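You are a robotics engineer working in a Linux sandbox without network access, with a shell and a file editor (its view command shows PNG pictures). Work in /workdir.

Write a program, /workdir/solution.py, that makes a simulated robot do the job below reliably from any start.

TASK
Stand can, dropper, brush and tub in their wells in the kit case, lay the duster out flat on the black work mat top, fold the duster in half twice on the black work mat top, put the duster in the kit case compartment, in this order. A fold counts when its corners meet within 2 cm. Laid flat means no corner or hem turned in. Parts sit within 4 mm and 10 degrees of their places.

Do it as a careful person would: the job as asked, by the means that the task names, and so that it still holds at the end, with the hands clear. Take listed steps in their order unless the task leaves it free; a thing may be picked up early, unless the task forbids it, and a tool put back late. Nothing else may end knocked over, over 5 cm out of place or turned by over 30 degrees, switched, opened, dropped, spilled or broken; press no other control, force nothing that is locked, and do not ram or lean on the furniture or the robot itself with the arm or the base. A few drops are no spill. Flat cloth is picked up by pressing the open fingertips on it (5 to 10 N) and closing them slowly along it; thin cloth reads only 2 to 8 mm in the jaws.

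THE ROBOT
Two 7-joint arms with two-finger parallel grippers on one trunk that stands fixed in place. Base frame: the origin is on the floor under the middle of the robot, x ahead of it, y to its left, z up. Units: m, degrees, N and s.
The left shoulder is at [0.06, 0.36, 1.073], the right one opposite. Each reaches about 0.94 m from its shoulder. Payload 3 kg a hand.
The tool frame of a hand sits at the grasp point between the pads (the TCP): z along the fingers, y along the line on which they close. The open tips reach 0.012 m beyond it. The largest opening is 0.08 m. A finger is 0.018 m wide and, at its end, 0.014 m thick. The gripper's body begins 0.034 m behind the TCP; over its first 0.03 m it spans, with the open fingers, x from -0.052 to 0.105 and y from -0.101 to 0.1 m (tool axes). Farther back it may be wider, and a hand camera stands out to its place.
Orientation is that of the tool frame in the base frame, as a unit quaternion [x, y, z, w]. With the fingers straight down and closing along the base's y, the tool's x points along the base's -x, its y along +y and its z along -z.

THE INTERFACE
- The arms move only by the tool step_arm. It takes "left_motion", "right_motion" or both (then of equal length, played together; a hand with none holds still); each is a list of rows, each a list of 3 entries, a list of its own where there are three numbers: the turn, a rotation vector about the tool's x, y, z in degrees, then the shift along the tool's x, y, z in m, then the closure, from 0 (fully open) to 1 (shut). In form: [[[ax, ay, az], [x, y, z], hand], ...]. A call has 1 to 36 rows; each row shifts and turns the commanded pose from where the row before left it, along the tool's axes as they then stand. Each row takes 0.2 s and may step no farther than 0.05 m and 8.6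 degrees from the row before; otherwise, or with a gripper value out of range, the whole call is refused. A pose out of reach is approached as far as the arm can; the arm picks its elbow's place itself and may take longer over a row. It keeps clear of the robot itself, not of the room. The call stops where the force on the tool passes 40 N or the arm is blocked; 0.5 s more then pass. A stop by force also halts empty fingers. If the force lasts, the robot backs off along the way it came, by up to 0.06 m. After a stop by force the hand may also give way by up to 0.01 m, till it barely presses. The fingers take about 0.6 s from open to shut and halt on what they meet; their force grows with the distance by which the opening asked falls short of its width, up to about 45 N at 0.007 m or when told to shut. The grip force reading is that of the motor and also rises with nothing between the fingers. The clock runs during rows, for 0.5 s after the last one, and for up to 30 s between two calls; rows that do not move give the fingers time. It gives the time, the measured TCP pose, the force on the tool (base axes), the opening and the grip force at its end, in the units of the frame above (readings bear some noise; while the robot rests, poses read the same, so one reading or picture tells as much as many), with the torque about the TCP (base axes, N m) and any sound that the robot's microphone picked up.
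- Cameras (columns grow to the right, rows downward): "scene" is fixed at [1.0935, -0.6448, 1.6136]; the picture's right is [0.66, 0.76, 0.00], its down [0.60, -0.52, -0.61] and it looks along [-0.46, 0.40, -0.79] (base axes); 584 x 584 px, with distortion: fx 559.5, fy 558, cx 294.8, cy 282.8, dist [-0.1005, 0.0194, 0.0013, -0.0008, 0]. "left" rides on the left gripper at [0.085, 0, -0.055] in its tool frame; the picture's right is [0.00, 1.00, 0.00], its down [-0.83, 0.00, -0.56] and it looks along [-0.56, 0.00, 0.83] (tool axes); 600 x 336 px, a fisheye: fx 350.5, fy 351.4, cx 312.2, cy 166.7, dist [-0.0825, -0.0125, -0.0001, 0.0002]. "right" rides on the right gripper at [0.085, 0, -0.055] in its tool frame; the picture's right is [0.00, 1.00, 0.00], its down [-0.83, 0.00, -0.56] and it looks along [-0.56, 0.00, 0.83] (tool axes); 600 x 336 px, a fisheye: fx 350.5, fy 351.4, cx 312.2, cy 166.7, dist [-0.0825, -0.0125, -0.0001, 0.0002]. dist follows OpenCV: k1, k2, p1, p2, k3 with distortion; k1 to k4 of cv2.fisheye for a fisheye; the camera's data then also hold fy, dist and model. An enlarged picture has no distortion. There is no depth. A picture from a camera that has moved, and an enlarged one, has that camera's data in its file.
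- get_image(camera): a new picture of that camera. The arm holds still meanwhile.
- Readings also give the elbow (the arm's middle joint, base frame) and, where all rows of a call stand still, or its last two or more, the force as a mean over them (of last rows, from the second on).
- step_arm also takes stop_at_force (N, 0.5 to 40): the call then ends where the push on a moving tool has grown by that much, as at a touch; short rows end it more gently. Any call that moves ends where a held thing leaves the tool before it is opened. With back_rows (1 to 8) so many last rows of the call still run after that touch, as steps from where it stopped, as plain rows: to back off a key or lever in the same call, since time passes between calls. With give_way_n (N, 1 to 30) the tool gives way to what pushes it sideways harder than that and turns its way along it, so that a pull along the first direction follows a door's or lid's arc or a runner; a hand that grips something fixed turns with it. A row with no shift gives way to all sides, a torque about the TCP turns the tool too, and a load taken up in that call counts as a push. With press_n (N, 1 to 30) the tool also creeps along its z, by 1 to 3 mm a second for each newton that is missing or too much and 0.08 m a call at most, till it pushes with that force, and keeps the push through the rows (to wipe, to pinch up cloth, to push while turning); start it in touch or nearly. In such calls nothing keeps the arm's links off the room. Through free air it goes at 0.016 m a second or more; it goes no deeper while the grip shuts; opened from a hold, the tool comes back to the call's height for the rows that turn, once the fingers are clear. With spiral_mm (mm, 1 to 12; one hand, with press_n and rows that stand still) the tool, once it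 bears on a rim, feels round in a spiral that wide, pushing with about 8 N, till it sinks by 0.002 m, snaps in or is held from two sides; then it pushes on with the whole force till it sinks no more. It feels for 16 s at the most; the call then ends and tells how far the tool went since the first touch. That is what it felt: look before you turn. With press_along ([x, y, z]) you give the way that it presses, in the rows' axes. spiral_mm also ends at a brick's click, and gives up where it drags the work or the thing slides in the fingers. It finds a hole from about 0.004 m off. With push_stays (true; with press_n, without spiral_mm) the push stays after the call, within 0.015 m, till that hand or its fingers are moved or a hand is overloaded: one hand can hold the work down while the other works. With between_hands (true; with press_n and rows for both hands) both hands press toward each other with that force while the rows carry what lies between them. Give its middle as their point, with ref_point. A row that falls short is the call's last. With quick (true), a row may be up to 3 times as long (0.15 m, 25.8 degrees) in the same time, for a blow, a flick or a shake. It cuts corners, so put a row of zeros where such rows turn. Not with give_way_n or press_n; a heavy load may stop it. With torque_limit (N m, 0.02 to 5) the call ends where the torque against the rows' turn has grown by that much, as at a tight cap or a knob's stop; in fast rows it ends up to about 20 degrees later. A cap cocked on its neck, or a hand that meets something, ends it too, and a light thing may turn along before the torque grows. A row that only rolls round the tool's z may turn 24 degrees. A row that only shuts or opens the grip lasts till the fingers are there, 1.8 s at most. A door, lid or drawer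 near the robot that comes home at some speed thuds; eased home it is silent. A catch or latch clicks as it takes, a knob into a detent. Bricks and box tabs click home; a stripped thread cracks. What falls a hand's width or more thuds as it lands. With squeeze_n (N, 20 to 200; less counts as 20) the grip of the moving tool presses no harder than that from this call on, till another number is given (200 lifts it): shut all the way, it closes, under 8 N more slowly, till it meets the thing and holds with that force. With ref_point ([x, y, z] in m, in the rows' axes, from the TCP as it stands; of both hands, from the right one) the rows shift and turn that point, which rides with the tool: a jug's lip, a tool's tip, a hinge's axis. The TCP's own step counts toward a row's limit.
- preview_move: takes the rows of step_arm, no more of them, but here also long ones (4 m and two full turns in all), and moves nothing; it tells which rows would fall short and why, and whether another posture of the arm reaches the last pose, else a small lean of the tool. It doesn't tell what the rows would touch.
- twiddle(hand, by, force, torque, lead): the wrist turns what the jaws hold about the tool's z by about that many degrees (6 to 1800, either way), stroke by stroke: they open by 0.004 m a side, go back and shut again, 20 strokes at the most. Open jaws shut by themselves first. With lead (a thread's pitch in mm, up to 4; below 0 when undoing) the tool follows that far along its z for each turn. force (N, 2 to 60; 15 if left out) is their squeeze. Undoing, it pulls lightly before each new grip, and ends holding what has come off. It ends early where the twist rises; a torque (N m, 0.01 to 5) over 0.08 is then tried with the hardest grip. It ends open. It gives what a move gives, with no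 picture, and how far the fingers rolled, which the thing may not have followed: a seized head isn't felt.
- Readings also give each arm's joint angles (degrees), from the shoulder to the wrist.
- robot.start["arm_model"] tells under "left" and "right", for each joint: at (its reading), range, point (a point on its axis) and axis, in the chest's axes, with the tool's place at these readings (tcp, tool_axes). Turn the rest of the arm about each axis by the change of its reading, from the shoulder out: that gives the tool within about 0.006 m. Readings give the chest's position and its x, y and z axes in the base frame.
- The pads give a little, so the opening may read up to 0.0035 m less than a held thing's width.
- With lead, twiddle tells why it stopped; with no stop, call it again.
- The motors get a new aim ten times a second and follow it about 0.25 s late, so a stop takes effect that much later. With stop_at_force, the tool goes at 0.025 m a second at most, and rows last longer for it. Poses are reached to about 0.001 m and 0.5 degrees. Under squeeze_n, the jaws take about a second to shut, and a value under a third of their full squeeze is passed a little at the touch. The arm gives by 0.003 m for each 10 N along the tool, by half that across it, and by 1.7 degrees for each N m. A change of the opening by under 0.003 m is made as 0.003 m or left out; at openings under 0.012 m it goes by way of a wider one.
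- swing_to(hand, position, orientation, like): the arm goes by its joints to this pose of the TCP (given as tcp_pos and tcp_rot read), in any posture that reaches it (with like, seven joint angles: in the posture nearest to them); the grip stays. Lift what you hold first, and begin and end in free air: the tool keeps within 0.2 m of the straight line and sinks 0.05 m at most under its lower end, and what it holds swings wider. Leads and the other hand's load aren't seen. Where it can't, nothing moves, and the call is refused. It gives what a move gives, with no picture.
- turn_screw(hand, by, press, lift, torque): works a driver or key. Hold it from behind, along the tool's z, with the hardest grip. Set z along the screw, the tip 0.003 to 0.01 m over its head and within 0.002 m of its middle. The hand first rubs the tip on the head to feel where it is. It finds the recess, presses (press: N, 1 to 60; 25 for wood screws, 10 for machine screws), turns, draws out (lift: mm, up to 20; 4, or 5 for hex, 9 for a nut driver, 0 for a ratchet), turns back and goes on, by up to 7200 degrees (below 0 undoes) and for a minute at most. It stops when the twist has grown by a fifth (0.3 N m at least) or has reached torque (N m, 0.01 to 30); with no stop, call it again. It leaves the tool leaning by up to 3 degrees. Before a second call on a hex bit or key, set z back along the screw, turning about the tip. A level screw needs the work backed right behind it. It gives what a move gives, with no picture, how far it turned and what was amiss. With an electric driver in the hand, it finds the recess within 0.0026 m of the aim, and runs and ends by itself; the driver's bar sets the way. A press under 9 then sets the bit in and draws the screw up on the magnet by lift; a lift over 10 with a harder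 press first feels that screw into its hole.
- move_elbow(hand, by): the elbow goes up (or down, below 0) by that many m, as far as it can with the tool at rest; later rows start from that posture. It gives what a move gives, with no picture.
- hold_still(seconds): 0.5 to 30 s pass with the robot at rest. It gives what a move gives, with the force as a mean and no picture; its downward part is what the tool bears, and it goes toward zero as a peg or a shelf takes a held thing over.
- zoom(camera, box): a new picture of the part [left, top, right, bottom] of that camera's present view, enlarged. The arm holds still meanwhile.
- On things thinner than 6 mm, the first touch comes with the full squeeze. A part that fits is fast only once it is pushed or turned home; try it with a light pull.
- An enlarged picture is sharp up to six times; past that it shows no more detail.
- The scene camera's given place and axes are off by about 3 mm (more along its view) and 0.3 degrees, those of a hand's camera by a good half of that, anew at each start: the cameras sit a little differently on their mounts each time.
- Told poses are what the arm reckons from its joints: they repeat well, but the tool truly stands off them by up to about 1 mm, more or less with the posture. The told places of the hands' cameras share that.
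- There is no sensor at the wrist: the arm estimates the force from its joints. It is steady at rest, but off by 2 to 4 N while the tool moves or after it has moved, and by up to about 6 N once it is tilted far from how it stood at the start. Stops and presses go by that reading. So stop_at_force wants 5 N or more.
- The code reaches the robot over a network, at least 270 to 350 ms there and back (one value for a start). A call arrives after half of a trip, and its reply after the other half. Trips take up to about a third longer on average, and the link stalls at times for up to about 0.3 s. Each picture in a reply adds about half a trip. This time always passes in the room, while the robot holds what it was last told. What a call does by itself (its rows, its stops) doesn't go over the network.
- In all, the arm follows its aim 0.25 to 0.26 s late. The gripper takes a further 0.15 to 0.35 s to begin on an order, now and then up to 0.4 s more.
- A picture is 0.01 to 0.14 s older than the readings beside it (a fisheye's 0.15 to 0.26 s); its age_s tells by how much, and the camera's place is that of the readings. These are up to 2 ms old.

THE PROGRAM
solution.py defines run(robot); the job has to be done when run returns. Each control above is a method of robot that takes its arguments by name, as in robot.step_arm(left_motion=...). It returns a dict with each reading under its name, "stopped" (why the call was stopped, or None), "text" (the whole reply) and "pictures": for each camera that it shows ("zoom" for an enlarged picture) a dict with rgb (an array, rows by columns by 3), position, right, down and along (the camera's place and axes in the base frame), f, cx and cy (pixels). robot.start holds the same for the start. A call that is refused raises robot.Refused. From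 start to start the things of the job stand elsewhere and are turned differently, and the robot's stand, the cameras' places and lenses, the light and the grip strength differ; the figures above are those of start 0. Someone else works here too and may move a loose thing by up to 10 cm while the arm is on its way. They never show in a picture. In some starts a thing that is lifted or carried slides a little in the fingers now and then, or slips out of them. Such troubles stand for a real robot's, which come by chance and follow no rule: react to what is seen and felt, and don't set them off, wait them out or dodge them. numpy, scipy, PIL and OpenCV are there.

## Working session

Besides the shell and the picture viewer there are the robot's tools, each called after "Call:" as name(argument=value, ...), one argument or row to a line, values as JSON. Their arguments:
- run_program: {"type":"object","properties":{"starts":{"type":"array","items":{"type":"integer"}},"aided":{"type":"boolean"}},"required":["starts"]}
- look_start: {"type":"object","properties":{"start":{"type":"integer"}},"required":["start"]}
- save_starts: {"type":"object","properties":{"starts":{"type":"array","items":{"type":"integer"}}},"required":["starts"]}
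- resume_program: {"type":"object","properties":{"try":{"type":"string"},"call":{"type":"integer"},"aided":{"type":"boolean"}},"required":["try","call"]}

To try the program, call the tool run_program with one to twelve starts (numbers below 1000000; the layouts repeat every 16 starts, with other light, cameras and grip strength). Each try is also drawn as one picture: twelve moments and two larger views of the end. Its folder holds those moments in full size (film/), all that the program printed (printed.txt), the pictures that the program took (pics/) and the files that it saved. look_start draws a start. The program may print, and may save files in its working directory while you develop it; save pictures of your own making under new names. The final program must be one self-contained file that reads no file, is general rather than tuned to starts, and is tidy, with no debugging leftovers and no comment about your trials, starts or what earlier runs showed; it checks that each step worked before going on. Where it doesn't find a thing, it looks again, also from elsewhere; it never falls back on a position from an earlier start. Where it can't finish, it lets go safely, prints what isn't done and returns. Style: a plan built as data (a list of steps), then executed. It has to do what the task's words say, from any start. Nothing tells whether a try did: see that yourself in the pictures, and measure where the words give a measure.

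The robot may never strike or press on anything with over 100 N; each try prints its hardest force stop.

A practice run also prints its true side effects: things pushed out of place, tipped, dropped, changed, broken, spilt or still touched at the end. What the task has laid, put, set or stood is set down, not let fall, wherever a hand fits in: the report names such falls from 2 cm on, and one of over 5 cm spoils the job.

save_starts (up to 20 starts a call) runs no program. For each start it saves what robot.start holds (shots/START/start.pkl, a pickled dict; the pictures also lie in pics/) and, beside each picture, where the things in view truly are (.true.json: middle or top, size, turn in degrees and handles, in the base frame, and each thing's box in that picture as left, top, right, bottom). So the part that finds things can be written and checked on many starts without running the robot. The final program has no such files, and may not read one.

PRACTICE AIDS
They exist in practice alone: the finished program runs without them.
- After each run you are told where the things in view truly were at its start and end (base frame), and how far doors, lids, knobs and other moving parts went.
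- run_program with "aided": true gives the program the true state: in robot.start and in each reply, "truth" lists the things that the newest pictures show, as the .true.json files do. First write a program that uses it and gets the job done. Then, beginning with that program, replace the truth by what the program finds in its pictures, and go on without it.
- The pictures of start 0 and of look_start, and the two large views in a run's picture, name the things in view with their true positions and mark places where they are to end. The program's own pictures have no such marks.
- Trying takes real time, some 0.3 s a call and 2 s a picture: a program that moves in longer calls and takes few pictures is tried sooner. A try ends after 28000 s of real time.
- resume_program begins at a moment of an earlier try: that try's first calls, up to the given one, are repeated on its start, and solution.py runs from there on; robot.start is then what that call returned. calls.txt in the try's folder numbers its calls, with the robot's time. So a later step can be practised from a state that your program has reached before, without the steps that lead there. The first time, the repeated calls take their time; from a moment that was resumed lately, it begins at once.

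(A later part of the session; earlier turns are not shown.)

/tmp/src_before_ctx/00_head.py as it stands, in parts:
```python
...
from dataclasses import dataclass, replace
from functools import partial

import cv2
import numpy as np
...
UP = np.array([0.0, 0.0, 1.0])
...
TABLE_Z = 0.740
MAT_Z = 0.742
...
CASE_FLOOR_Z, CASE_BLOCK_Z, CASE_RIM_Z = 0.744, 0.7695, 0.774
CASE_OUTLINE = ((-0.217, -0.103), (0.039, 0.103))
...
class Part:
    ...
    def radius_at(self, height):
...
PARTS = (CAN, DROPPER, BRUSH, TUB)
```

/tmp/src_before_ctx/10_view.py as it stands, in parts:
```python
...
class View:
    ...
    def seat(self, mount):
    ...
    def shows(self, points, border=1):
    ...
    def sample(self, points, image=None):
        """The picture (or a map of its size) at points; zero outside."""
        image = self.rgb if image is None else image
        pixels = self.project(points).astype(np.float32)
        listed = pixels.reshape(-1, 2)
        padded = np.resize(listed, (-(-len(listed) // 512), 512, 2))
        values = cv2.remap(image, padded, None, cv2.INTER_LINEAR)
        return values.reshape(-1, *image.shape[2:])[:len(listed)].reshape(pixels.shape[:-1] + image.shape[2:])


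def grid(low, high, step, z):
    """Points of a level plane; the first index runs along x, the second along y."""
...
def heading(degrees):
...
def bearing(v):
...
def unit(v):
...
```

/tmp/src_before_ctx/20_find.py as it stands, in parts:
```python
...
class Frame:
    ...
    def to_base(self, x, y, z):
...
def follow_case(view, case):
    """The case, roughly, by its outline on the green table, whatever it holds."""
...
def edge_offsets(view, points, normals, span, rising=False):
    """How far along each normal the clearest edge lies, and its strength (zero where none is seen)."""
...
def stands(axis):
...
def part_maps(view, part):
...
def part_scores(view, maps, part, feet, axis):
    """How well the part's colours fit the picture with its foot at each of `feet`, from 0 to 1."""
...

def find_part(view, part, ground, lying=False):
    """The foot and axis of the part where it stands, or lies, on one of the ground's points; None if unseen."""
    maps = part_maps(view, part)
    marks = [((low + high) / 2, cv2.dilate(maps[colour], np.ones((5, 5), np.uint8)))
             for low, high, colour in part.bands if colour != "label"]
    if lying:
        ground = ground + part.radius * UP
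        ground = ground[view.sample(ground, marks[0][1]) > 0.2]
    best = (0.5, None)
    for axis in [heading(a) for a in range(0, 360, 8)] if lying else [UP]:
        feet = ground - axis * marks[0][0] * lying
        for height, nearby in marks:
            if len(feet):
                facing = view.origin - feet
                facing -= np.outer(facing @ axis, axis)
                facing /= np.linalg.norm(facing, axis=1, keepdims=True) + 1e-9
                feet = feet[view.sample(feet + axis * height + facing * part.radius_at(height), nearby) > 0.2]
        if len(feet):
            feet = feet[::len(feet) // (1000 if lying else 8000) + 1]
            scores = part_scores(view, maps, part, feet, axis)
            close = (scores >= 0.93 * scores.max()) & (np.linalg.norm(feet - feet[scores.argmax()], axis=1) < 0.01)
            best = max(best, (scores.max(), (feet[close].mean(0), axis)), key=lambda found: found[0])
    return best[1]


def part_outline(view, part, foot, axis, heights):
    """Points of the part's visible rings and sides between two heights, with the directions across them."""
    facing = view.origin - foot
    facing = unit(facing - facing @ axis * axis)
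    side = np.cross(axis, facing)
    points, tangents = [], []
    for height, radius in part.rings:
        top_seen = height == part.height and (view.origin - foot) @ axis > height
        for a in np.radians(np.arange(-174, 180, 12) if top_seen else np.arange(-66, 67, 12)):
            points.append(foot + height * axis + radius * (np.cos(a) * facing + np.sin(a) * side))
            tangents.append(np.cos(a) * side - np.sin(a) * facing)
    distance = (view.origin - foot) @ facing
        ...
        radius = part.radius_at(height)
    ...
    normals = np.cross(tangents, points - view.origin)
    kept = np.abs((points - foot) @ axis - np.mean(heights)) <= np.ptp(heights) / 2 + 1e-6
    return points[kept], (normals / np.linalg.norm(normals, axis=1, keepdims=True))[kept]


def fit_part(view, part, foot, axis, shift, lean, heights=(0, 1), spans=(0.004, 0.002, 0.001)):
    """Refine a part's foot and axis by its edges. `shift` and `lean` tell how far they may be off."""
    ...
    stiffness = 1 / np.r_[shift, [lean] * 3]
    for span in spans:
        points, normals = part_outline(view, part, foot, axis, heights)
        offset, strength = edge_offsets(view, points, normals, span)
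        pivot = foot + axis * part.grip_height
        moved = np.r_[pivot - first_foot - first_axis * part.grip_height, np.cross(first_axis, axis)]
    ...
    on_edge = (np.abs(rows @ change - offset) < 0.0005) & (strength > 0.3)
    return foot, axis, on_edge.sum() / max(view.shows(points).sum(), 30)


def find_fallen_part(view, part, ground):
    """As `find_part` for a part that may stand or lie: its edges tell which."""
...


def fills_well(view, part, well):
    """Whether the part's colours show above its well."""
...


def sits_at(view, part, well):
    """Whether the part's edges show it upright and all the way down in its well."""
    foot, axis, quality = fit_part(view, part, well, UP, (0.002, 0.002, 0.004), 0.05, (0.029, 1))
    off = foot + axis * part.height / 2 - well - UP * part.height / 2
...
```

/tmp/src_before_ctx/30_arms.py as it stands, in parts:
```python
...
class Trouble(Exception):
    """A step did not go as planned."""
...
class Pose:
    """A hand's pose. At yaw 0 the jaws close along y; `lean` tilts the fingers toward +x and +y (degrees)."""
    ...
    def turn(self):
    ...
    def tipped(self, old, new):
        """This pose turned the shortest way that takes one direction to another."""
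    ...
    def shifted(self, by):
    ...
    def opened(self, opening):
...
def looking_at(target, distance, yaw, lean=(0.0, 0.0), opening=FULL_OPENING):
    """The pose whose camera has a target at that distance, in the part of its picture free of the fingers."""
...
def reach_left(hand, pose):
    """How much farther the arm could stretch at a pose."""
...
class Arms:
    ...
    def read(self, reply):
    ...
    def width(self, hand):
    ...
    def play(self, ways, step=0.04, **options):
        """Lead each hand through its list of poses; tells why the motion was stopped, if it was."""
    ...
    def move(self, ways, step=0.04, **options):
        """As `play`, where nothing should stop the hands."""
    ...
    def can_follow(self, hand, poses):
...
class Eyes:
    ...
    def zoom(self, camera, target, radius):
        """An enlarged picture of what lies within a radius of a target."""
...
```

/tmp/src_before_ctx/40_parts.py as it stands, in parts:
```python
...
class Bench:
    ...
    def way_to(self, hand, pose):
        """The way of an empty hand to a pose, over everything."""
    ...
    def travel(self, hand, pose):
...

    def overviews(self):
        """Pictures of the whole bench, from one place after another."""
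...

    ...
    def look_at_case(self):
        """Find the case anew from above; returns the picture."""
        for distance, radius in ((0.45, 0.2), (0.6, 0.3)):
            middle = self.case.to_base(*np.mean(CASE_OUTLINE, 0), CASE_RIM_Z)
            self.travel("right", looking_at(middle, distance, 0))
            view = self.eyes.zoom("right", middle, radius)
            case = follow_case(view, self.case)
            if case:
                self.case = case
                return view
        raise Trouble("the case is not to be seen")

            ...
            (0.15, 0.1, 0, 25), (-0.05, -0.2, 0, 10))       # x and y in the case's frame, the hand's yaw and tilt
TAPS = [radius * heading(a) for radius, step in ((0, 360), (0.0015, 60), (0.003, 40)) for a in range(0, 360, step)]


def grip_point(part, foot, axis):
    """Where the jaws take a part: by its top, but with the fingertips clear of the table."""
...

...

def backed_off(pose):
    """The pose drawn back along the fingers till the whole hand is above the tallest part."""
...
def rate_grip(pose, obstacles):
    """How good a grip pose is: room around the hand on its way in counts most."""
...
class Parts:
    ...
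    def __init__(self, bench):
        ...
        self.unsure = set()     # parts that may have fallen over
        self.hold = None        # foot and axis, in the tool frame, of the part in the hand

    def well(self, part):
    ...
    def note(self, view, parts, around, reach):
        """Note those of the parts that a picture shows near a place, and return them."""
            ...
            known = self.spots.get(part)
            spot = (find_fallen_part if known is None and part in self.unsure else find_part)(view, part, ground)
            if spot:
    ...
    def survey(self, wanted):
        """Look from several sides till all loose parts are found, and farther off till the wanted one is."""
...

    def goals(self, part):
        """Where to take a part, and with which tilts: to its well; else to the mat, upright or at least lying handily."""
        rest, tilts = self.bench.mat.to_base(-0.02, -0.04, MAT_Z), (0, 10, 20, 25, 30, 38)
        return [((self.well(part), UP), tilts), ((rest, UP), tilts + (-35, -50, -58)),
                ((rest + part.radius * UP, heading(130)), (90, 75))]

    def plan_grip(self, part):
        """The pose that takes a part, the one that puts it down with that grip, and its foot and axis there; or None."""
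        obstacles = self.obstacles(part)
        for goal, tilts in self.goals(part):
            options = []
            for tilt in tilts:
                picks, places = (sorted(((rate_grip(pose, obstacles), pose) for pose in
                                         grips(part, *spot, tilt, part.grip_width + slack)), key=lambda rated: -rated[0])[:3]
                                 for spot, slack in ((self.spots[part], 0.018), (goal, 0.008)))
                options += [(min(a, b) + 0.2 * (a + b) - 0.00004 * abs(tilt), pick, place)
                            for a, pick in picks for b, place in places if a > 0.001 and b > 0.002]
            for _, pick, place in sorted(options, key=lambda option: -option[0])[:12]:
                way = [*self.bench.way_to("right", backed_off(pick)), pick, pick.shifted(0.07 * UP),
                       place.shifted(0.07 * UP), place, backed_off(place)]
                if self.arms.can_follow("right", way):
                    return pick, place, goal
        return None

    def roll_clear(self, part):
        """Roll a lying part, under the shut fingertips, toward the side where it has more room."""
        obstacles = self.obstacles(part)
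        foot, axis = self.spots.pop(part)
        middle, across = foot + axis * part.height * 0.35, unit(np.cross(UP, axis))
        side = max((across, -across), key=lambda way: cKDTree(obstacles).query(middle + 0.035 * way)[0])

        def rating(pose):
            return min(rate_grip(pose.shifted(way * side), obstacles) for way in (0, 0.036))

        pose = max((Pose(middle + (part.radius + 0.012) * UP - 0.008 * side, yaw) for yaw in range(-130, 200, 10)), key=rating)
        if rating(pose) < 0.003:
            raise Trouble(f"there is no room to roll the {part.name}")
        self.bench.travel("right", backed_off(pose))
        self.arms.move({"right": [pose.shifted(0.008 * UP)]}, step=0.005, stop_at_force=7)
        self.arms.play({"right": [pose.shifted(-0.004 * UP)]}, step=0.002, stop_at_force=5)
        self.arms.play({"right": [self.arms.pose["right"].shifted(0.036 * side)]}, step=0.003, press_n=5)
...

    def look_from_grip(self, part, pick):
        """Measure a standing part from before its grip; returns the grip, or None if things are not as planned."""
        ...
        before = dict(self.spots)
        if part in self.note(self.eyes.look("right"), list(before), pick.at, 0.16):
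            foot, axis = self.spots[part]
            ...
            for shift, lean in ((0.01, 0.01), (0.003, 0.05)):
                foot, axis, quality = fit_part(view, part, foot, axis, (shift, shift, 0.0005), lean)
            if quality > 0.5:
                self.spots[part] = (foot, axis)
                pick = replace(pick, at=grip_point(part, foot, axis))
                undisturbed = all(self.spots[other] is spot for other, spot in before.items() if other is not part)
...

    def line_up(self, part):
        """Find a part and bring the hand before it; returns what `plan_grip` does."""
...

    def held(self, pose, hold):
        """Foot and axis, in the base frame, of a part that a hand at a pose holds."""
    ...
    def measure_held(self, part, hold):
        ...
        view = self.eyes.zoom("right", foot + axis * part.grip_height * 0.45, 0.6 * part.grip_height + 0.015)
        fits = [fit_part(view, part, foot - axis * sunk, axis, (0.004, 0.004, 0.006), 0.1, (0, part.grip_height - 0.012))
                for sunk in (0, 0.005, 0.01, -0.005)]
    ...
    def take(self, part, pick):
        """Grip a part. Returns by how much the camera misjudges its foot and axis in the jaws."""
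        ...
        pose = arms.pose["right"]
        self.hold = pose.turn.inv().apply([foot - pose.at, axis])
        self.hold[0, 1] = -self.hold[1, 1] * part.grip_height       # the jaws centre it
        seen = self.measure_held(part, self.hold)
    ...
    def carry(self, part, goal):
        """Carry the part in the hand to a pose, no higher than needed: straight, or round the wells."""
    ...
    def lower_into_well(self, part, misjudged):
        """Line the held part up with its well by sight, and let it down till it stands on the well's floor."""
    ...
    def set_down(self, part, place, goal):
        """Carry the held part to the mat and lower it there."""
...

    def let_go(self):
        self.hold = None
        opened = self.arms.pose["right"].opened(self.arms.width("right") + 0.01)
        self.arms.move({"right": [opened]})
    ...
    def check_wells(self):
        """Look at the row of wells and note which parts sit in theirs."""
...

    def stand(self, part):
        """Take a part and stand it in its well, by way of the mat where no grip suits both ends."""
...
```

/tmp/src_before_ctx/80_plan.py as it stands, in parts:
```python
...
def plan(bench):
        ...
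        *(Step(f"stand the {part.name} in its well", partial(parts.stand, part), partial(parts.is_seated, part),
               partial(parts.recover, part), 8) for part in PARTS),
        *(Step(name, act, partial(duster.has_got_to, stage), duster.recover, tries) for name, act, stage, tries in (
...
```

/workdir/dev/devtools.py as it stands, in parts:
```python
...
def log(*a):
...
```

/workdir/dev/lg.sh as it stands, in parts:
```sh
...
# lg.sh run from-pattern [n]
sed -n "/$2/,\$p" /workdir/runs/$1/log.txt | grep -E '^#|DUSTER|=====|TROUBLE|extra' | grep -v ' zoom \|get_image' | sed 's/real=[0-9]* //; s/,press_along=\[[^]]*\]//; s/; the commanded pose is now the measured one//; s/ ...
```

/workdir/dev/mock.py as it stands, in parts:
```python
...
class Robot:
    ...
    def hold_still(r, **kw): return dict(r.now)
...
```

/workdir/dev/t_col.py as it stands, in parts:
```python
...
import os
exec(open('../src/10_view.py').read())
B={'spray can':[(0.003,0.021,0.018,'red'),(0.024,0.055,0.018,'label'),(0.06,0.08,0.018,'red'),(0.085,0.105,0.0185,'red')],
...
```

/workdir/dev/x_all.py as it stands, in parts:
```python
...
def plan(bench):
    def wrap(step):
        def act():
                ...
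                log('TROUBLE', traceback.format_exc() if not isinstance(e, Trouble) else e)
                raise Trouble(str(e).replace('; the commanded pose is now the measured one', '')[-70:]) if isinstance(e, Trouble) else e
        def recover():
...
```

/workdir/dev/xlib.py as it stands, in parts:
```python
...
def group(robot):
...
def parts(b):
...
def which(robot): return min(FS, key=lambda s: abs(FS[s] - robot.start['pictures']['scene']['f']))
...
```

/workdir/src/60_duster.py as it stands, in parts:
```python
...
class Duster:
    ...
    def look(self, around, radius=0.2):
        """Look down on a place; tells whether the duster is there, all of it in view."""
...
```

```bash
cd /workdir; ls runs/041_start13/pics | sed -n '14,24p'; ls runs/041_start17/pics | wc -l; sed -n '/===== stand the brush/,$p' runs/041_start17/log.txt | grep -v 'fills_well\|sits_at\|find_part [a-z]*$\|preview\| zoom \|get_image\|hold_still' | sed 's/real=[0-9]* //; s/ J\[[^]]*\]//; s/0\.\([0-9]\)/.\1/g; s/, /,/g; s/  */ /g; s/; the commanded pose is now the measured one//' | cut -c1-150 | head -110
```

```text
011_zoom.png
014_zoom.json
014_zoom.png
015_zoom.json
015_zoom.png
019_right.json
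019_right.png
020_zoom.json
020_zoom.png
025_zoom.json
025_zoom.png
130
===== stand the brush in its well call 50
#52 t=94.5 r8 | r [.5809,-.3316,.8767] F[-.7,-.8,-.8] w.046 g.0
 find_part brush [ .6151 -.3295 .74 ] [0. 0. 1.]
 fit_part brush [ .6162 -.3305 .74 ] [ 0. -.4] .32 err [ 2.2 -.8 -1. ] tilt 5
 fit_part brush [ .6147 -.3261 .7403] [ 1. -4.6] .8 err [ 1.5 .2 -.8] tilt 5
#55 t=97.1 r2 | r [.5958,-.3361,.8626] F[-1.0,-.4,-.5] w.046 g.1
#56 t=10.0 r10,stop_at_force=7 | r [.616,-.3319,.8193] F[-1.0,-.5,-.6] w.046 g.0
#57 t=101.6 r1 | r [.6166,-.3325,.819] F[-.7,-1.6,-.8] w.0264 g24.3
 fit_part brush [ .6142 -.326 .7416] [ 1.5 -4.3] .76 err [ .4 -.3 -.5] tilt 4
 fit_part brush [ .6191 -.3245 .7352] [-4.6 -5.4] .62 err [ .5 .3 -7.2] tilt 4
 fit_part brush [ .6067 -.3269 .7332] [ 7. -2.8] .65 err [-2.8 -.2 -9.2] tilt 4
 fit_part brush [ .6141 -.326 .7419] [ 1.4 -4.3] .78 err [ .2 -.4 -.3] tilt 4
#59 t=104.0 r16 STOP row 6 (right hand): the held thing left the tool | r [.6544,-.3788,.8822] F[-1.8,-.7,-.8] w.0 g18.5
TROUBLE stopped in row 6 (right hand): the held thing left the tool
===== recover stand the brush in its well call 59
#61 t=107.2 r1 | r [.6541,-.3783,.8828] F[-1.7,-1.7,-.3] w.0099 g.0
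#62 t=108.8 r4 | r [.6351,-.3843,.9268] F[-1.3,-.9,-1.3] w.0099 g.1
#63 t=111.7 r6 | r [.634,-.5176,1.1172] F[-1.0,.3,-.4] w.0801 g.0
 follow_case Frame(origin=array([ .847 ,-.5184]),yaw=-.2784306809083695)
#65 t=115.2 r5 | r [.7586,-.519,.9654] F[-.7,-.4,-1.1] w.0801 g.1
 fit_wells [ .8483 -.5186] -.31 1.0
 fit_part can [ .8496 -.4469 .7438] [-.4 .4] .93 err [ .2 -.5 -.2] tilt 0
 fit_part dropper [ .8487 -.4921 .7433] [-.1 .1] .94 err [ .6 -1. -.7] tilt 0
===== stand the brush in its well call 66
#67 t=119.7 r13 | r [.7996,-.184,1.0562] F[-.7,-.2,-.4] w.0801 g.0
 find_part brush [ .6586 -.305 .7549] [ .848 -.5299 0. ]
 fit_part brush [ .6649 -.2967 .7658] [ 42.9 -37.2] .89 err [.6 3.1 4.6] tilt 92
 fit_part brush [ .6652 -.2963 .7663] [ 42.5 -37.5] .86 err [.6 3.3 4.8] tilt 92
 find_part tub [ .9414 -.3569 .74 ] [0. 0. 1.]
#70 t=126.8 r22 | r [.6799,-.3775,.9688] F[-1.5,.0,-.1] w.0801 g.0
 find_part brush [ .6619 -.3 .7555] [ .766 -.6428 0. ]
 fit_part brush [ .661 -.3045 .7597] [ 46.3 -33.7] .71 err [-.7 -1.9 2.3] tilt 92
 fit_part brush [ .6609 -.3045 .7599] [ 46.3 -33.6] .72 err [-.7 -1.9 2.4] tilt 92
#73 t=133.6 r17 | r [.7299,-.3553,.8747] F[.4,.6,.5] w.0451 g.1
#74 t=134.9 r2 | r [.7287,-.3541,.8456] F[-.7,-.9,.8] w.0451 g.2
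#75 t=139.3 r18,stop_at_force=7 | r [.7246,-.3507,.7597] F[-.6,-.1,.0] w.0451 g.1
#76 t=141.1 r1 | r [.7254,-.3511,.7586] F[-.5,.0,-.3] w.0262 g24.3
 fit_part brush [ .6646 -.3041 .7581] [ 45.4 -34.8] .8 err [ 1.3 -1.4 .7] tilt 92
 fit_part brush [ .6627 -.3025 .7576] [ 45.3 -35. ] .78 err [-.7 -0. 2.1] tilt 92
 fit_part brush [ .6571 -.2982 .7582] [ 45.4 -35. ] .75 err [-6.3 4.3 1.6] tilt 92
 fit_part brush [ .6655 -.3048 .758 ] [ 45.4 -34.7] .78 err [ 2.1 -2. -.1] tilt 92
#78 t=145.4 r25 STOP row 14 (right hand): the held thing left the tool | r [.7111,-.225,.7819] F[.6,-1.2,2.6] w.0 g18.6
TROUBLE stopped in row 14 (right hand): the held thing left the tool
===== recover stand the brush in its well call 78
#80 t=148.7 r1 | r [.711,-.2248,.7819] F[.6,-.9,.3] w.0099 g.2
#81 t=151.0 r7 | r [.7131,-.2257,.8738] F[-.6,-.3,-.7] w.0099 g.0
#82 t=154.6 r10 | r [.6329,-.5182,1.1162] F[-.6,-.7,-.2] w.0801 g.0
 follow_case Frame(origin=array([ .844 ,-.5185]),yaw=-.30640429855376405)
#84 t=158.1 r5 | r [.7556,-.5195,.9652] F[-.8,-.4,-.2] w.0801 g.1
 fit_wells [ .8484 -.5185] -.27 1.0
 fit_part can [ .8494 -.4467 .7439] [-.2 .4] .91 err [ .2 -.4 -.1] tilt 0
 fit_part dropper [ .8488 -.492 .7433] [-.1 .1] .94 err [ .7 -1. -.7] tilt 0
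===== stand the brush in its well call 85
#86 t=162.4 r13 | r [.7973,-.1827,1.0564] F[-1.5,-.1,-1.0] w.0801 g.1
 find_part brush [ .6373 -.2793 .7565] [.848 .5299 0. ]
 fit_part brush [ .6394 -.28 .7569] [47.3 32.3] .82 err [-.5 .4 .7] tilt 90
 fit_part brush [ .6394 -.28 .757 ] [47.3 32.4] .81 err [-.5 .4 .7] tilt 90
 find_part tub [ .9418 -.357 .74 ] [0. 0. 1.]
#89 t=169.7 r22 | r [.6575,-.3061,.9666] F[.3,.8,-.5] w.0801 g.1
 find_part brush [ .6366 -.2813 .7565] [.848 .5299 0. ]
 fit_part brush [ .6397 -.2838 .7624] [46.4 33.3] .8 err [-.8 -2.7 3. ] tilt 90
 fit_part brush [ .6399 -.284 .763 ] [46.3 33.4] .78 err [-.8 -2.7 3.2] tilt 90
#92 t=174.0 r7 | r [.7127,-.2326,.8745] F[.1,-.2,.8] w.046 g.1
#93 t=175.2 r2 | r [.709,-.2338,.8456] F[-.8,-.4,1.0] w.046 g.0
#94 t=179.4 r18,stop_at_force=7 STOP row 16 (right hand): touch | r [.7058,-.2375,.7813] F[-.3,.4,1.0] w.0462 g.0
TROUBLE stopped in row 16 (right hand): the force on the tool changed by as much as was asked; the commanded pose now lies on the row's line,as far al
===== recover stand the brush in its well call 94
#96 t=182.7 r1 | r [.7049,-.2371,.7802] F[-.4,.7,.1] w.0561 g.1
#97 t=185.0 r7 | r [.7108,-.2321,.8755] F[-.2,-.2,-.8] w.0561 g.0
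#98 t=188.6 r10 | r [.6341,-.5172,1.1146] F[-.9,-1.0,.5] w.0801 g.0
 follow_case Frame(origin=array([ .844 ,-.5184]),yaw=-.2743612543597271)
#100 t=192.3 r5 | r [.7562,-.5196,.9662] F[-1.4,-.9,.3] w.0801 g.1
 fit_wells [ .8485 -.5184] -.3 1.0
 fit_part can [ .8497 -.4467 .7439] [-.2 .5] .92 err [ .4 -.2 -.1] tilt 0
 fit_part dropper [ .849 -.4918 .7433] [-.2 .1] .94 err [ .9 -.8 -.7] tilt 0
===== stand the brush in its well call 101
#102 t=196.8 r13 | r [.7999,-.1834,1.0556] F[-.6,-.2,-.2] w.0801 g.0
 find_part brush [ .717 -.2483 .7565] [.848 .5299 0. ]
 fit_part brush [ .7179 -.2485 .7574] [47.9 31.5] .73 err [-.5 -.8 .9] tilt 90
 fit_part brush [ .718 -.2485 .7574] [47.9 31.5] .72 err [-.5 -.7 .9] tilt 90
 find_part tub [ .9418 -.3571 .74 ] [0. 0. 1.]
#105 t=203.8 r22 | r [.7366,-.2764,.966] F[-.9,.1,-.7] w.0801 g.0
 find_part brush [ .7157 -.249 .7565] [.848 .5299 0. ]
 fit_part brush [ .7186 -.2504 .7608] [47.1 32.4] .79 err [-.4 -1.9 2.3] tilt 90
 fit_part brush [ .7188 -.2507 .7618] [46.9 32.6] .76 err [-.4 -2.1 2.8] tilt 90
#108 t=209.1 r7 | r [.7911,-.2008,.8761] F[-.8,.2,-.3] w.046 g.0
#109 t=21.4 r2 | r [.7888,-.2025,.8462] F[-.6,.2,.4] w.046 g.1
#110 t=214.9 r18,stop_at_force=7 | r [.7831,-.2057,.7578] F[-.9,-1.0,.5] w.046 g.0
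#111 t=216.4 r1 | r [.7829,-.2062,.759] F[-1.2,-1.0,.6] w.0264 g24.1
 fit_part brush [ .7172 -.2491 .7575] [47.7 31.8] .75 err [-1.3 -1.1 2. ] tilt 90
 fit_part brush [ .7181 -.2485 .7579] [47.7 31.8] .77 err [-.5 -.5 1.3] tilt 90
 fit_part brush [ .7122 -.2525 .7586] [47.6 31.8] .74 err [-6.4 -4.5 .6] tilt 90
 fit_part brush [ .7212 -.2463 .7585] [47.9 31.3] .75 err [ 2.8 1.3 -1.3] tilt 90
#113 t=22.9 r15 | r [.6993,-.1262,.7787] F[-.8,-.5,.6] w.0264 g23.2
#114 t=224.8 r15,stop_at_force=6 STOP row 15 (right hand): touch | r [.6995,-.1257,.7576] F[-.4,-.6,.3] w.0264 g24.2
#115 t=226.3 r1 | r [.6995,-.1257,.7575] F[-.2,.0,-.2] w.0363 g.0
#116 t=228.8 r8 | r [.6992,-.1261,.8738] F[-.8,.1,-.1] w.0363 g.1
#117 t=233.7 r20 | r [.6658,-.1508,.9665] F[.6,.1,.2] w.0801 g.1
 find_part brush [ .7469 -.1864 .7565] [-.6157 .788 0. ]
 fit_part brush [ .7473 -.1856 .7565] [-36.6 44.1] .71 err [-.4 -.9 .5] tilt 90
 fit_part brush [ .7473 -.1856 .7565] [-36.6 44.1] .7 err [-.4 -.9 .5] tilt 90
#120 t=24.8 r21 | r [.5986,-.0075,.877] F[.0,-1.0,-2.8] w.0451 g.0
#121 t=242.2 r3 | r [.6238,-.0372,.8479] F[.7,-.3,-2.1] w.0451 g.0
#122 t=248.9 r29,stop_at_force=7 | r [.6967,-.1259,.7589] F[.0,-.4,-2.7] w.0451 g.0
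#123 t=25.4 r1 | r [.6964,-.1242,.759] F[.3,-.6,-2.3] w.0264 g24.1
 fit_part brush [ .7476 -.1855 .7561] [-37.3 43.4] .75 err [-.7 -.4 -1.8] tilt 90
 fit_part brush [ .7524 -.1912 .7567] [-37.2 43.6] .64 err [ 4.2 -6. .7] tilt 90
 fit_part brush [ .7527 -.1915 .7571] [-37.2 43.6] .63 err [ 4.5 -6.3 .3] tilt 90
 fit_part brush [ .7472 -.1851 .7566] [-37.2 43.5] .74 err [-1. .1 -.7] tilt 90
#125 t=254.9 r24 STOP row 14 (right hand): the held thing left the tool | r [.7443,-.3586,.8828] F[-.1,-1.3,-.8] w.0 g18.7
```

```bash
cd /workdir; sed -n '/^#125 /,$p' runs/041_start17/log.txt | grep -v 'fills_well\|sits_at\|find_part [a-z]*$\|preview\|get_image\|hold_still\|fit_part can\|fit_part dropper' | sed 's/real=[0-9]* //; s/ J\[[^]]*\]//; s/0\.\([0-9]\)/.\1/g; s/, /,/g; s/  */ /g; s/; the commanded pose is now the measured one//' | cut -c1-130 | sed -n '10,52p'; cat dev/jp.py; cat dev/mont.py
```

```text
#132 zoom camera=right,box=[157,0,468,310]
 fit_wells [ .8482 -.5186] -.31 1.0
===== stand the brush in its well call 132
#133 t=271.9 r13 | r [.7994,-.1835,1.0554] F[-.8,-.3,-.4] w.0801 g.1
#134 zoom camera=right,box=[70,0,377,307]
 find_part brush [ .751 -.3768 .74 ] [0. 0. 1.]
 fit_part brush [ .7506 -.3767 .74 ] [ .2 -0. ] .53 err [-1.2 3.2 13. ] tilt 65
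 fit_part brush [ .7499 -.3783 .74 ] [.9 1.2] .5 err [-1.4 2.6 13. ] tilt 65
 find_part brush [ .7527 -.3478 .7545] [-.1045 -.9945 0. ]
 fit_part brush [ .7533 -.3533 .7515] [ -7.4 -56.8] .72 err [ -4.5 -17.9 -18.8] tilt 65
 fit_part brush [ .7533 -.3535 .7519] [ -7.4 -56.8] .74 err [ -4.5 -18.1 -18.6] tilt 65
#135 zoom camera=right,box=[249,0,556,307]
 find_part tub [ .9418 -.3573 .74 ] [0. 0. 1.]
#136 t=278.0 r13 | r [.6936,-.3972,.9626] F[-2.0,.0,-.7] w.0801 g.0
#137 zoom camera=right,box=[193,10,428,245]
 find_part brush [ .7531 -.3337 .7545] [ .1736 -.9848 0. ]
 fit_part brush [ .7517 -.3351 .7577] [ 11.8 -56. ] .54 err [ 9. .9 -16.1] tilt 65
 fit_part brush [ .7519 -.3373 .758 ] [ 12.2 -55.9] .6 err [ 9.5 -1.3 -15.9] tilt 65
#138 t=282.2 r4 | r [.7512,-.3695,.8742] F[-.1,-.2,.0] w.0 g18.8
#139 t=286.6 r17,stop_at_force=7 STOP row 17 (right hand): touch | r [.7511,-.3698,.799] F[-.6,-1.3,.4] w.0 g18.6
TROUBLE stopped in row 17 (right hand): the force on the tool changed by as much as was asked; the commanded pose now lies on the 
===== recover stand the brush in its well call 139
#141 t=289.8 r1 | r [.7513,-.3698,.8002] F[-.6,-.6,2.2] w.0099 g.1
#142 t=291.7 r5 | r [.7508,-.3699,.8724] F[-.9,-.7,-.9] w.0099 g.2
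#143 t=294.1 r8 | r [.6324,-.5185,1.1159] F[-1.1,-.3,-.3] w.0801 g.1
#144 zoom camera=right,box=[155,0,467,311]
 follow_case Frame(origin=array([ .847 ,-.5215]),yaw=-.30951490734189024)
#145 t=297.2 r5 | r [.7588,-.5209,.9654] F[-.9,-.9,-.6] w.0801 g.0
#146 zoom camera=right,box=[155,0,467,311]
 fit_wells [ .8489 -.519 ] -.23 1.0
===== stand the brush in its well call 146
#147 t=301.7 r13 | r [.7986,-.1832,1.0555] F[-1.2,-1.0,.2] w.0801 g.1
#148 zoom camera=right,box=[68,0,375,307]
 find_part brush [ .7502 -.3843 .74 ] [0. 0. 1.]
 fit_part brush [ .75 -.3841 .74 ] [ .1 -0. ] .55 err [-.9 1.8 12. ] tilt 63
 fit_part brush [ .7494 -.3831 .74 ] [ .8 -.9] .52 err [-1. 2.2 12. ] tilt 63
 find_part brush [ .7521 -.3566 .7545] [-.1045 -.9945 0. ]
 fit_part brush [ .7529 -.3608 .7527] [ -7.6 -56.8] .7 err [ -4. -19.4 -19.3] tilt 63
 fit_part brush [ .7529 -.361 .7528] [ -7.6 -56.8] .7 err [ -4.1 -19.6 -19.2] tilt 63
#149 zoom camera=right,box=[247,0,554,306]
 find_part tub [ .9416 -.3573 .74 ] [0. 0. 1.]
#150 t=307.2 r13 | r [.6923,-.4052,.9642] F[-.7,.4,.2] w.0801 g.1
#151 zoom camera=right,box=[195,11,428,245]
"""jp.py run from to [cols size]: montage of the pictures on which the duster was judged"""
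import sys,glob,re,subprocess
run=sys.argv[1]; L=open(f'/workdir/runs/{run}/log.txt').read().splitlines(); P=sorted(glob.glob(f'/workdir/runs/{run}/pics/*_zoom.png')); k=-1; fs=[]; T=[]
for l in L:
    if re.match(r'#\d+ zoom',l): k+=1
    if 'JUDGE' in l: fs.append(P[k]); T.append(' '.join(l.split()[1:5]))
a,b=int(sys.argv[2]),int(sys.argv[3]); print(*T[a:b],sep=' | ')
if len(sys.argv)>4: subprocess.run(['python3','/workdir/dev/mont.py','/tmp/m.png',sys.argv[4],sys.argv[5],*fs[a:b]])
else: print(*fs[a:b],file=open('/tmp/fs','a'))
import sys
from PIL import Image, ImageDraw
import os
out, cols, size = sys.argv[1], int(sys.argv[2]), int(sys.argv[3])
fs = sys.argv[4:]
ims=[Image.open(f).convert('RGB') for f in fs]
ims=[i.resize((size, int(size*i.height/i.width)), Image.LANCZOS) for i in ims]
h=max(i.height for i in ims)
m=Image.new('RGB',(cols*size,h*((len(ims)+cols-1)//cols)))
for k,i in enumerate(ims):
    ImageDraw.Draw(i).text((3,3),os.path.basename(fs[k])[:-4],fill=(255,0,255))
    m.paste(i,((k%cols)*size,(k//cols)*h))
m.save(out)
```

```bash
cd /workdir; cat > dev/zp.py <<'EOF'
"""zp.py run call [call...]: the picture files of zoom / get_image calls by their log number"""
import sys,glob,re
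run=sys.argv[1]; L=open(f'/workdir/runs/{run}/log.txt').read().splitlines(); P=sorted(glob.glob(f'/workdir/runs/{run}/pics/*_zoom.png')); k=-1; M={}
for l in L:
    m=re.match(r'#(\d+) zoom',l)
    if m: k+=1; M[int(m.group(1))]=P[k]
print(*[M[int(c)] for c in sys.argv[2:]])
EOF
python3 dev/mont.py /tmp/m.png 4 330 $(python3 dev/zp.py 041_start13 53 55) $(python3 dev/zp.py 041_start17 134 137)
```

```text
(no output)
```

View /tmp/m.png

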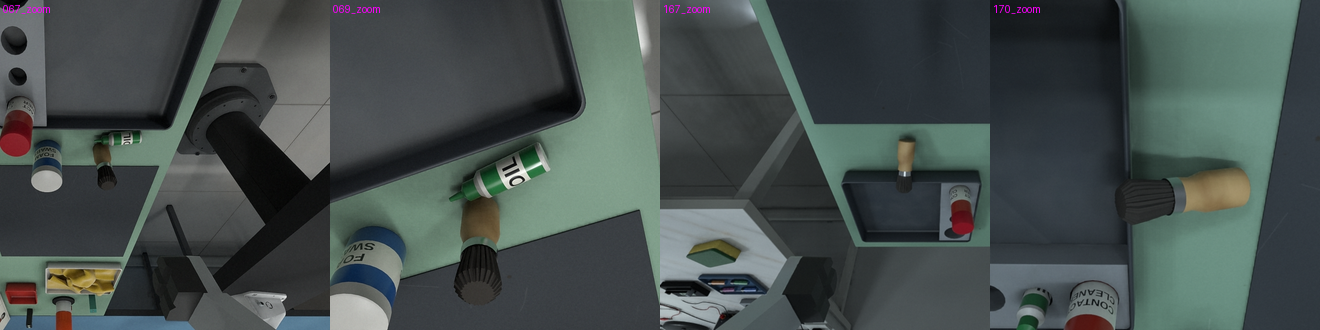

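```bash
cd /workdir; python3 - <<'EOF'
import glob,re,os
for d in sorted(glob.glob('runs/*')):
    f=d+'/log.txt'
    if not os.path.exists(f): continue
    L=open(f).read().splitlines()
    if not any('stand the can' in l for l in L): continue
    out=[]; stage=''
    for i,l in enumerate(L):
        if l.startswith('====='): stage=l.split()[3] if 'recover' not in l else stage
        if l.startswith('#') and 'left the tool' in l:
            t=re.search(r't=([\d.]+)',l).group(1); row=re.search(r'row (\d+)',l).group(1); n=re.search(r' [lr](\d+)',l).group(1)
            tilt=[re.search(r'tilt (\d+)',m).group(1) for m in L[i+1:i+60] if 'fit_part '+stage in m and re.search(r'tilt (\d+)',m)]
            out.append(f"{stage}@{t} r{row}/{n} ->{tilt[:1]}")
    print(d[5:], *out, sep=' | ')
EOF
```

```text
038_start0
038_start1 | can@36.2 r4/8 ->['0'] | can@66.4 r4/8 ->['0'] | can@96.4 r4/8 ->['0'] | duster@270.0 r10/13 ->[]
038_start2
038_start3
041_start1 | brush@110.5 r4/16 ->['0']
041_start10
041_start11 | can@38.7 r4/8 ->['0'] | can@68.8 r5/8 ->['0']
041_start12
041_start13 | dropper@66.3 r5/13 ->['90']
041_start14
041_start15
041_start17 | brush@104.0 r6/16 ->['92'] | brush@145.4 r14/25 ->['90'] | brush@254.9 r14/24 ->['65']
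041_start5
041_start6 | dropper@73.3 r17/32 ->['90']
041_start7 | can@39.2 r5/8 ->['0']
041_start9
```

```bash
cd /workdir; python3 - <<'EOF'
p='src/10_view.py'; s=open(p).read()
s=s.replace("(-(-len(listed) // 512), 512, 2)","(len(listed) // 512 + 1, 512, 2)")
open(p,'w').write(s)

p='src/20_find.py'; s=open(p).read()
a=s.index("def find_part("); b=s.index("def part_outline(")
s=s[:a]+'''def find_part(views, part, ground, slope=90):
    """The foot and axis of the part where it rests, at a slope, on one of the ground's points; None if unseen."""
    maps = [part_maps(view, part) for view in views]
    marks = [((low + high) / 2, view, cv2.dilate(colours[colour], np.ones((5, 5), np.uint8)))
             for low, high, colour in part.bands if colour != "label" for view, colours in zip(views, maps)]
    first, (level, rise, _) = marks[0][0], heading(slope)
    points = ground + UP * (part.radius * level + max(first * rise, (first - part.height) * rise))
    if slope < 90:
        points = points[np.all([view.sample(points, nearby) > 0.2 for _, view, nearby in marks[:len(views)]], 0)]
    best = (0.5, None)
    for azimuth in range(0, 360, 8) if slope < 90 else [0]:
        axis = level * heading(azimuth) + rise * UP
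        feet = points - axis * first
        for height, view, nearby in marks:
            facing = view.origin - feet
            facing -= np.outer(facing @ axis, axis)
            facing /= np.linalg.norm(facing, axis=1, keepdims=True) + 1e-9
            feet = feet[view.sample(feet + axis * height + facing * part.radius_at(height), nearby) > 0.2]
        if len(feet):
            feet = feet[::len(feet) // (1000 if slope < 90 else 8000) + 1]
            scores = np.mean([part_scores(view, colours, part, feet, axis) for view, colours in zip(views, maps)], 0)
            close = (scores >= 0.93 * scores.max()) & (np.linalg.norm(feet - feet[scores.argmax()], axis=1) < 0.01)
            best = max(best, (scores.max(), (feet[close].mean(0), axis)), key=lambda found: found[0])
    return best[1]


'''+s[b:]
s=s.replace('''def part_outline(view, part, foot, axis, heights):
    """Points of the part's visible rings and sides between two heights, with the directions across them."""''','''def part_edges(view, part, foot, axis, heights, span):
    """Points of the part's visible rings and sides between two heights, the directions across them and their edges."""''')
s=s.replace('''    kept = np.abs((points - foot) @ axis - np.mean(heights)) <= np.ptp(heights) / 2 + 1e-6
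    return points[kept], (normals / np.linalg.norm(normals, axis=1, keepdims=True))[kept]
''','''    normals /= np.linalg.norm(normals, axis=1, keepdims=True)
    kept = (np.abs((points - foot) @ axis - np.mean(heights)) <= np.ptp(heights) / 2 + 1e-6) & view.shows(points)
    return points[kept], normals[kept], *edge_offsets(view, points[kept], normals[kept], span)
''')
s=s.replace('''def fit_part(view, part, foot, axis, shift, lean, heights=(0, 1), spans=(0.004, 0.002, 0.001)):''','''def fit_part(views, part, foot, axis, shift, lean, heights=(0, 1)):''')
s=s.replace('''    for span in spans:
        points, normals = part_outline(view, part, foot, axis, heights)
        offset, strength = edge_offsets(view, points, normals, span)
''','''    for span in (0.004, 0.002, 0.001):
        edges = [part_edges(view, part, foot, axis, heights, span) for view in views]
        points, normals, offset, strength = map(np.concatenate, zip(*edges))
''')
s=s.replace("on_edge.sum() / max(view.shows(points).sum(), 30)","on_edge.sum() / max(len(points), 30)")
a=s.index("def find_fallen_part("); b=s.index("def fills_well(")
s=s[:a]+'''def find_fallen_part(views, part, ground, slopes=(90, 0, 30)):
    """As `find_part` for a part that may stand, lie or lean: its edges tell which."""
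    fits, sunk = [], 0.0005 if len(views) == 1 else 0.005
    for slope in slopes:
        spot = find_part(views, part, ground, slope)
        if spot:
            for shift, lean in ((0.01, 0.16 if slope < 90 else 0.01), (0.003, 0.1)):
                *spot, quality = fit_part(views, part, *spot, (shift, shift, sunk), lean)
            fits.append((quality, tuple(spot)))
    quality, spot = max(fits, key=lambda fit: fit[0], default=(0, None))
    return spot if quality > 0.55 else None


'''+s[b:]
s=s.replace("fit_part(view, part, well, UP,","fit_part([view], part, well, UP,")
open(p,'w').write(s)

p='src/40_parts.py'; s=open(p).read()
s=s.replace('''    def overviews(self):''','''    def look_at(self, target, distance, yaw, radius):
        """An enlarged picture of a place from the right hand, which leans forward as far as the arm needs."""
        poses = [looking_at(target, distance, yaw, (tilt, 0)) for tilt in (0, 10, 20, 30)]
        self.travel("right", next((pose for pose in poses if reach_left("right", pose) > 0.005), poses[-1]))
        return self.eyes.zoom("right", target, radius)

    def overviews(self):''')
s=s.replace('''            middle = self.case.to_base(*np.mean(CASE_OUTLINE, 0), CASE_RIM_Z)
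            self.travel("right", looking_at(middle, distance, 0))
            view = self.eyes.zoom("right", middle, radius)
            case = follow_case(view, self.case)
            if case:
                self.case = case
                return view
''','''            view = self.look_at(self.case.to_base(*np.mean(CASE_OUTLINE, 0), CASE_RIM_Z), distance, 0, radius)
            case = follow_case(view, self.case)
            if case:
                self.case = case
                return
''').replace('"""Find the case anew from above; returns the picture."""','"""Find the case anew from above."""')
s=s.replace('''TAPS = [''','''REST = (-0.02, -0.04)                                       # where on the mat a fallen part is stood up again
SIDINGS = ((0.05, 0.10), (0.09, -0.02), (-0.13, -0.10))     # where on the mat a part that is in the way may wait
TILTS = (0, 10, 20, 25, 30, 38)                             # of the fingers against a standing part
TAPS = [''')
a=s.index("def grip_point("); b=s.index("def backed_off(")
s=s[:a]+'''def grip_point(foot, axis, height):
    """Where the jaws take a part: at a height above its foot, but with the fingertips clear of the table."""
    point = foot + axis * height
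    return np.r_[point[:2], max(point[2], MAT_Z + 0.017)]


def grips(foot, axis, height, tilt, opening):
    """The poses that hold a part, the fingers tilted that much against its axis; below zero, with the camera on top."""
    upright = range(-100, 131, 10) if tilt >= 0 else range(140, 201, 10)
    for azimuth in upright if stands(axis) else [a for a in bearing(axis) + [0, 360] if -150 < a < 215]:
        pose = Pose(grip_point(foot, axis, height), azimuth, tilt * heading(azimuth)[:2], opening)
        yield pose if stands(axis) else pose.tipped(UP, axis)


'''+s[b:]
s=s.replace('''        self.hold = None        # foot and axis, in the tool frame, of the part in the hand
''','''        self.in_hand = None
        self.hold = None        # foot and axis, in the tool frame, of the part in the hand
''')
s=s.replace("find_part)(view, part, ground)","find_part)([view], part, ground)")
a=s.index("    def goals(self, part):"); b=s.index("    def look_from_grip(")
s=s[:a]+'''    def goals(self, part):
        """Where to take a part, and by which heights and tilts: to its well; else to the mat, upright or lying handily."""
        rest, top = self.bench.mat.to_base(*REST, MAT_Z), [part.grip_height]
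        return [((self.well(part), UP), product(top, TILTS)), ((rest, UP), product(top, TILTS + (-35, -50, -58))),
                ((rest + part.radius * UP, heading(130)), product(top + [0.04, 0.02], (90, 75, 60, 105, 120)))]

    def plan_grip(self, part, goals):
        """The pose that takes a part, the one that puts it down with that grip, and its foot and axis there; or None."""
        obstacles = self.obstacles(part)
        for goal, holds in goals:
            options = []
            for height, tilt in holds:
                picks, places = (sorted(((rate_grip(pose, obstacles), pose) for pose in
                                         grips(*spot, height, tilt, part.grip_width + slack)), key=lambda rated: -rated[0])[:3]
                                 for spot, slack in ((self.spots[part], 0.018), (goal, 0.008)))
                options += [(min(a, b) + 0.2 * (a + b) - 0.00004 * min(abs(tilt), abs(tilt - 90)), pick, place)
                            for a, pick in picks for b, place in places if a > 0.001 and b > 0.002]
            for _, pick, place in sorted(options, key=lambda option: -option[0])[:12]:
                way = [*self.bench.way_to("right", backed_off(pick)), pick, pick.shifted(0.07 * UP),
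                       place.shifted(0.07 * UP), place, backed_off(place)]
                if self.arms.can_follow("right", way):
                    return pick, place.opened(0), goal
        return None

    def roll_clear(self, part):
        """Roll a lying part, under the shut fingertips, to the side where it has more room; tells whether there is any."""
        obstacles = self.obstacles(part)
        foot, axis = self.spots[part]
        middle, across = foot + axis * part.height * 0.35, unit(np.cross(UP, axis))
        side = max((across, -across), key=lambda way: cKDTree(obstacles).query(middle + 0.035 * way)[0])

        def rating(pose):
            return min(rate_grip(pose.shifted(way * side), obstacles) for way in (0, 0.036))

        over = middle + (part.radius + 0.012) * UP - 0.008 * side
        pose = max((Pose(over, yaw, (tilt, 0)) for yaw in range(-130, 200, 10) for tilt in (0, 20, 35)), key=rating)
        if rating(pose) < 0.003:
            return False
        del self.spots[part]
        self.bench.travel("right", backed_off(pose))
        self.arms.move({"right": [pose.shifted(0.008 * UP)]}, step=0.005, stop_at_force=7)
        self.arms.play({"right": [pose.shifted(-0.004 * UP)]}, step=0.002, stop_at_force=5)
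        self.arms.play({"right": [self.arms.pose["right"].shifted(0.036 * side)]}, step=0.003, press_n=5,
                       press_along=pose.turn.inv().apply(-UP).tolist())
        return True

    def look_closely(self, part):
        """Measure a part that may have fallen from two sides; from a third where it is hidden."""
        foot, axis = self.spots.pop(part)
        middle, views = foot + axis * part.height / 2, []
        space = np.reshape([grid(middle[:2] - 0.07, middle[:2] + 0.07, 0.003, z)
                            for z in np.arange(TABLE_Z, CASE_RIM_Z + 0.004, 0.004)], (-1, 3))
        for yaw in (-70, 70, 0):
            views.append(self.bench.look_at(middle, 0.3, yaw, 0.1))
            for earlier in views[:-1]:
                spot = find_fallen_part([earlier, views[-1]], part, space, (90, *range(-30, 70, 15)))
                if spot:
                    self.spots[part] = spot
                    return

'''+s[b:]
s=s.replace('''        if part in self.note(self.eyes.look("right"), list(before), pick.at, 0.16):''','''        if part in self.note(self.eyes.look("right"), [other for other in before if stands(before[other][1])], pick.at, 0.16):''')
s=s.replace("fit_part(view, part, foot, axis, (shift","fit_part([view], part, foot, axis, (shift")
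s=s.replace("at=grip_point(part, foot, axis))","at=grip_point(foot, axis, part.grip_height))")
s=s.replace("fits = [fit_part(view, part,","fits = [fit_part([view], part,")
a=s.index("    def line_up(self, part):"); b=s.index("    def held(self")
s=s[:a]+'''    def line_up(self, part, goals):
        """Find a part and bring the hand before it; returns what `plan_grip` does."""
        for _ in range(6):
            if part not in self.spots:
                self.survey(part)
            if part in self.unsure:
                self.look_closely(part)
            if part not in self.spots:
                continue
            plan, standing = self.plan_grip(part, goals(part)), stands(self.spots[part][1])
            if plan is None:
                if standing or not self.roll_clear(part):
                    return None
            elif not standing:
                self.bench.travel("right", backed_off(plan[0]))
                return plan
            elif pick := self.look_from_grip(part, plan[0]):
                return pick, *plan[1:]
        raise Trouble(f"the {part.name} cannot be made out")

'''+s[b:]
s=s.replace('''        self.hold = pose.turn.inv().apply([foot - pose.at, axis])
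        self.hold[0, 1]''','''        self.in_hand, self.hold = part, pose.turn.inv().apply([foot - pose.at, axis])
        self.hold[0, 1]''')
s=s.replace('''    def let_go(self):
        self.hold = None
''','''    def let_go(self):
        self.in_hand = None
''')
a=s.index("    def stand(self, part):")
s=s[:a]+'''    def make_room(self, part):
        """Take the loose part that is nearest to a hemmed-in one away to the mat."""
        def room(point, but):
            return min((np.linalg.norm(foot - point) for other, (foot, _) in self.spots.items() if other is not but), default=1)

        def sidings(other):
            place = max((self.bench.mat.to_base(*xy, MAT_Z) for xy in SIDINGS), key=partial(room, but=other))
            return [((place, UP), product([other.grip_height], TILTS)),
                    ((place + other.radius * UP, heading(130)), product([0.04], (90, 75, 105)))]

        here = grip_point(*self.spots[part], part.grip_height)
        gaps = {other: np.linalg.norm((foot - here)[:2]) for other, (foot, _) in self.spots.items() if other is not part}
        for other in sorted((other for other in gaps if gaps[other] < 0.16), key=gaps.get):
            if plan := self.line_up(other, sidings):
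                self.take(other, plan[0])
                self.set_down(other, *plan[1:])
                return
        self.spots = {}
        raise Trouble(f"there is no room to take the {part.name}")

    def stand(self, part):
        """Take a part and stand it in its well, by way of the mat where no grip suits both ends."""
        for _ in range(7):
            plan = self.line_up(part, self.goals)
            if plan is None:
                self.make_room(part)
                continue
            pick, place, goal = plan
            misjudged = self.take(part, pick)
            if np.allclose(goal[0], self.well(part)):
                self.carry(part, place.shifted(0.06 * UP))
                self.lower_into_well(part, misjudged)
                self.let_go()
                self.check_wells()
                return
            self.set_down(part, place, goal)

    def recover(self):
        """After a mishap: set down what the hand still holds, and find the case again."""
        self.arms.read(self.arms.robot.hold_still(seconds=1.0))
        part, pose = self.in_hand, self.arms.pose["right"]
        if part and self.arms.width("right") > 0.005:
            axis, rest = self.held(pose, self.hold)[1], self.bench.mat.to_base(*REST, MAT_Z)
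            goal = (rest, UP) if axis[2] > 0.5 else (rest + part.radius * UP, unit(axis * [1, 1, 0]))
            self.set_down(part, self.seat(*goal), goal)
        else:
            self.spots, self.unsure = {}, set(PARTS)
            self.let_go()
        self.bench.look_at_case()
        self.check_wells()
'''
open(p,'w').write(s)
p='src/00_head.py'; s=open(p).read()
s=s.replace("from functools import partial\n","from functools import partial\nfrom itertools import product\n")
open(p,'w').write(s)
p='src/80_plan.py'; s=open(p).read()
s=s.replace("partial(parts.recover, part), 8)","parts.recover, 8)")
open(p,'w').write(s)
EOF
cat dev/mock2.py | head -120; ls dev
```

```text
"""cloth-only smoke test with scripted outlines"""
import sys; src=open('/workdir/dev/mock.py').read().split("def find_duster")[0]; exec(src)
def poly(C, turn=0, at=(0,0)):
    C = np.array(C, float); C = C @ Rot.from_euler('z', turn, degrees=True).as_matrix()[:2,:2].T + at; C = np.r_[C, C[:1]]
    return Outline(np.concatenate([np.linspace([*a, CLOTH_Z], [*b, CLOTH_Z], int(np.linalg.norm(b-a)*1000), endpoint=False) for a, b in zip(C, C[1:])]))
def rect(a, b): return np.array([[-1,1],[-1,-1],[1,-1],[1,1]])*[a/2, b/2]
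r = Spy(Robot()); b = Bench(r); M = np.array(TRUTH['black work mat top']['top'][:2]); b.mat = Frame(M, 0); b.case = Frame(M + [0.069, -0.372], 0); D = Duster(b)
View.shows = lambda *a, **k: np.array([True])
NEXT = [None]
def find_duster(*a): return NEXT[0]
seq = [('open_out', poly(rect(.21,.26), 0, M+[-0.05,0])), ('lay_flat', poly(rect(.267,.267), 0, M)), ('fold_once', poly(rect(.13,.267), -20, M+[-0.043,0.012])),
       ('fold_again', poly(rect(.13,.13), -30, M+[-0.03,-0.03])), ('stow', poly(rect(.13,.13), 0, M+[-0.055,-0.372]))]
NEXT[0] = poly(rect(.2,.19), 0, M+[-0.055,0.28]); go = Hands.go
def go2(s, poses, step=0.025):
    go(s, poses, step)
    if s.held: NEXT[0] = after
    if name == 'fold_again' and '-v' in sys.argv: print([(h, p.at.round(3), np.round(in_reach(h, p).lean, 0), round(reach_left(h, p), 3)) for h, p in poses[-1].items()])
Hands.go = go2
for name, after in seq:
    getattr(D, name)(); print(name, D.stage)
D.recover(); b.clear_hands()
base.py
build.sh
devtools.py
jp.py
lg.sh
lib.py
mock.py
mock2.py
mont.py
order.py
res.sh
show.sh
strip.py
t_bulge.py
t_case.py
t_chk.py
t_col.py
t_dish.py
t_f1.py
t_f2.py
t_f3.py
t_fall.py
t_find.py
t_hand.py
t_out.py
t_plan.py
t_plan2.py
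t_prof.py
t_q2.py
t_rec.py
t_rings.py
t_st.py
t_wells.py
tops.py
util.py
x_all.py
x_c1.py
x_c2.py
x_c3.py
x_c4.py
x_c5.py
x_c6.py
x_e1.py
x_e2.py
x_f10.py
x_f2.py
x_f3.py
x_f4.py
x_f5.py
x_f6.py
x_f7.py
x_f8.py
x_f9.py
x_l1.py
x_m1.py
x_m2.py
x_p2.py
x_parts.py
x_pv.py
x_q1.py
x_q2.py
x_r1.py
x_r2.py
x_res.py
x_s1.py
x_s2.py
x_s3.py
x_strip.py
x_w1.py
x_w2.py
xlib.py
zp.py
```

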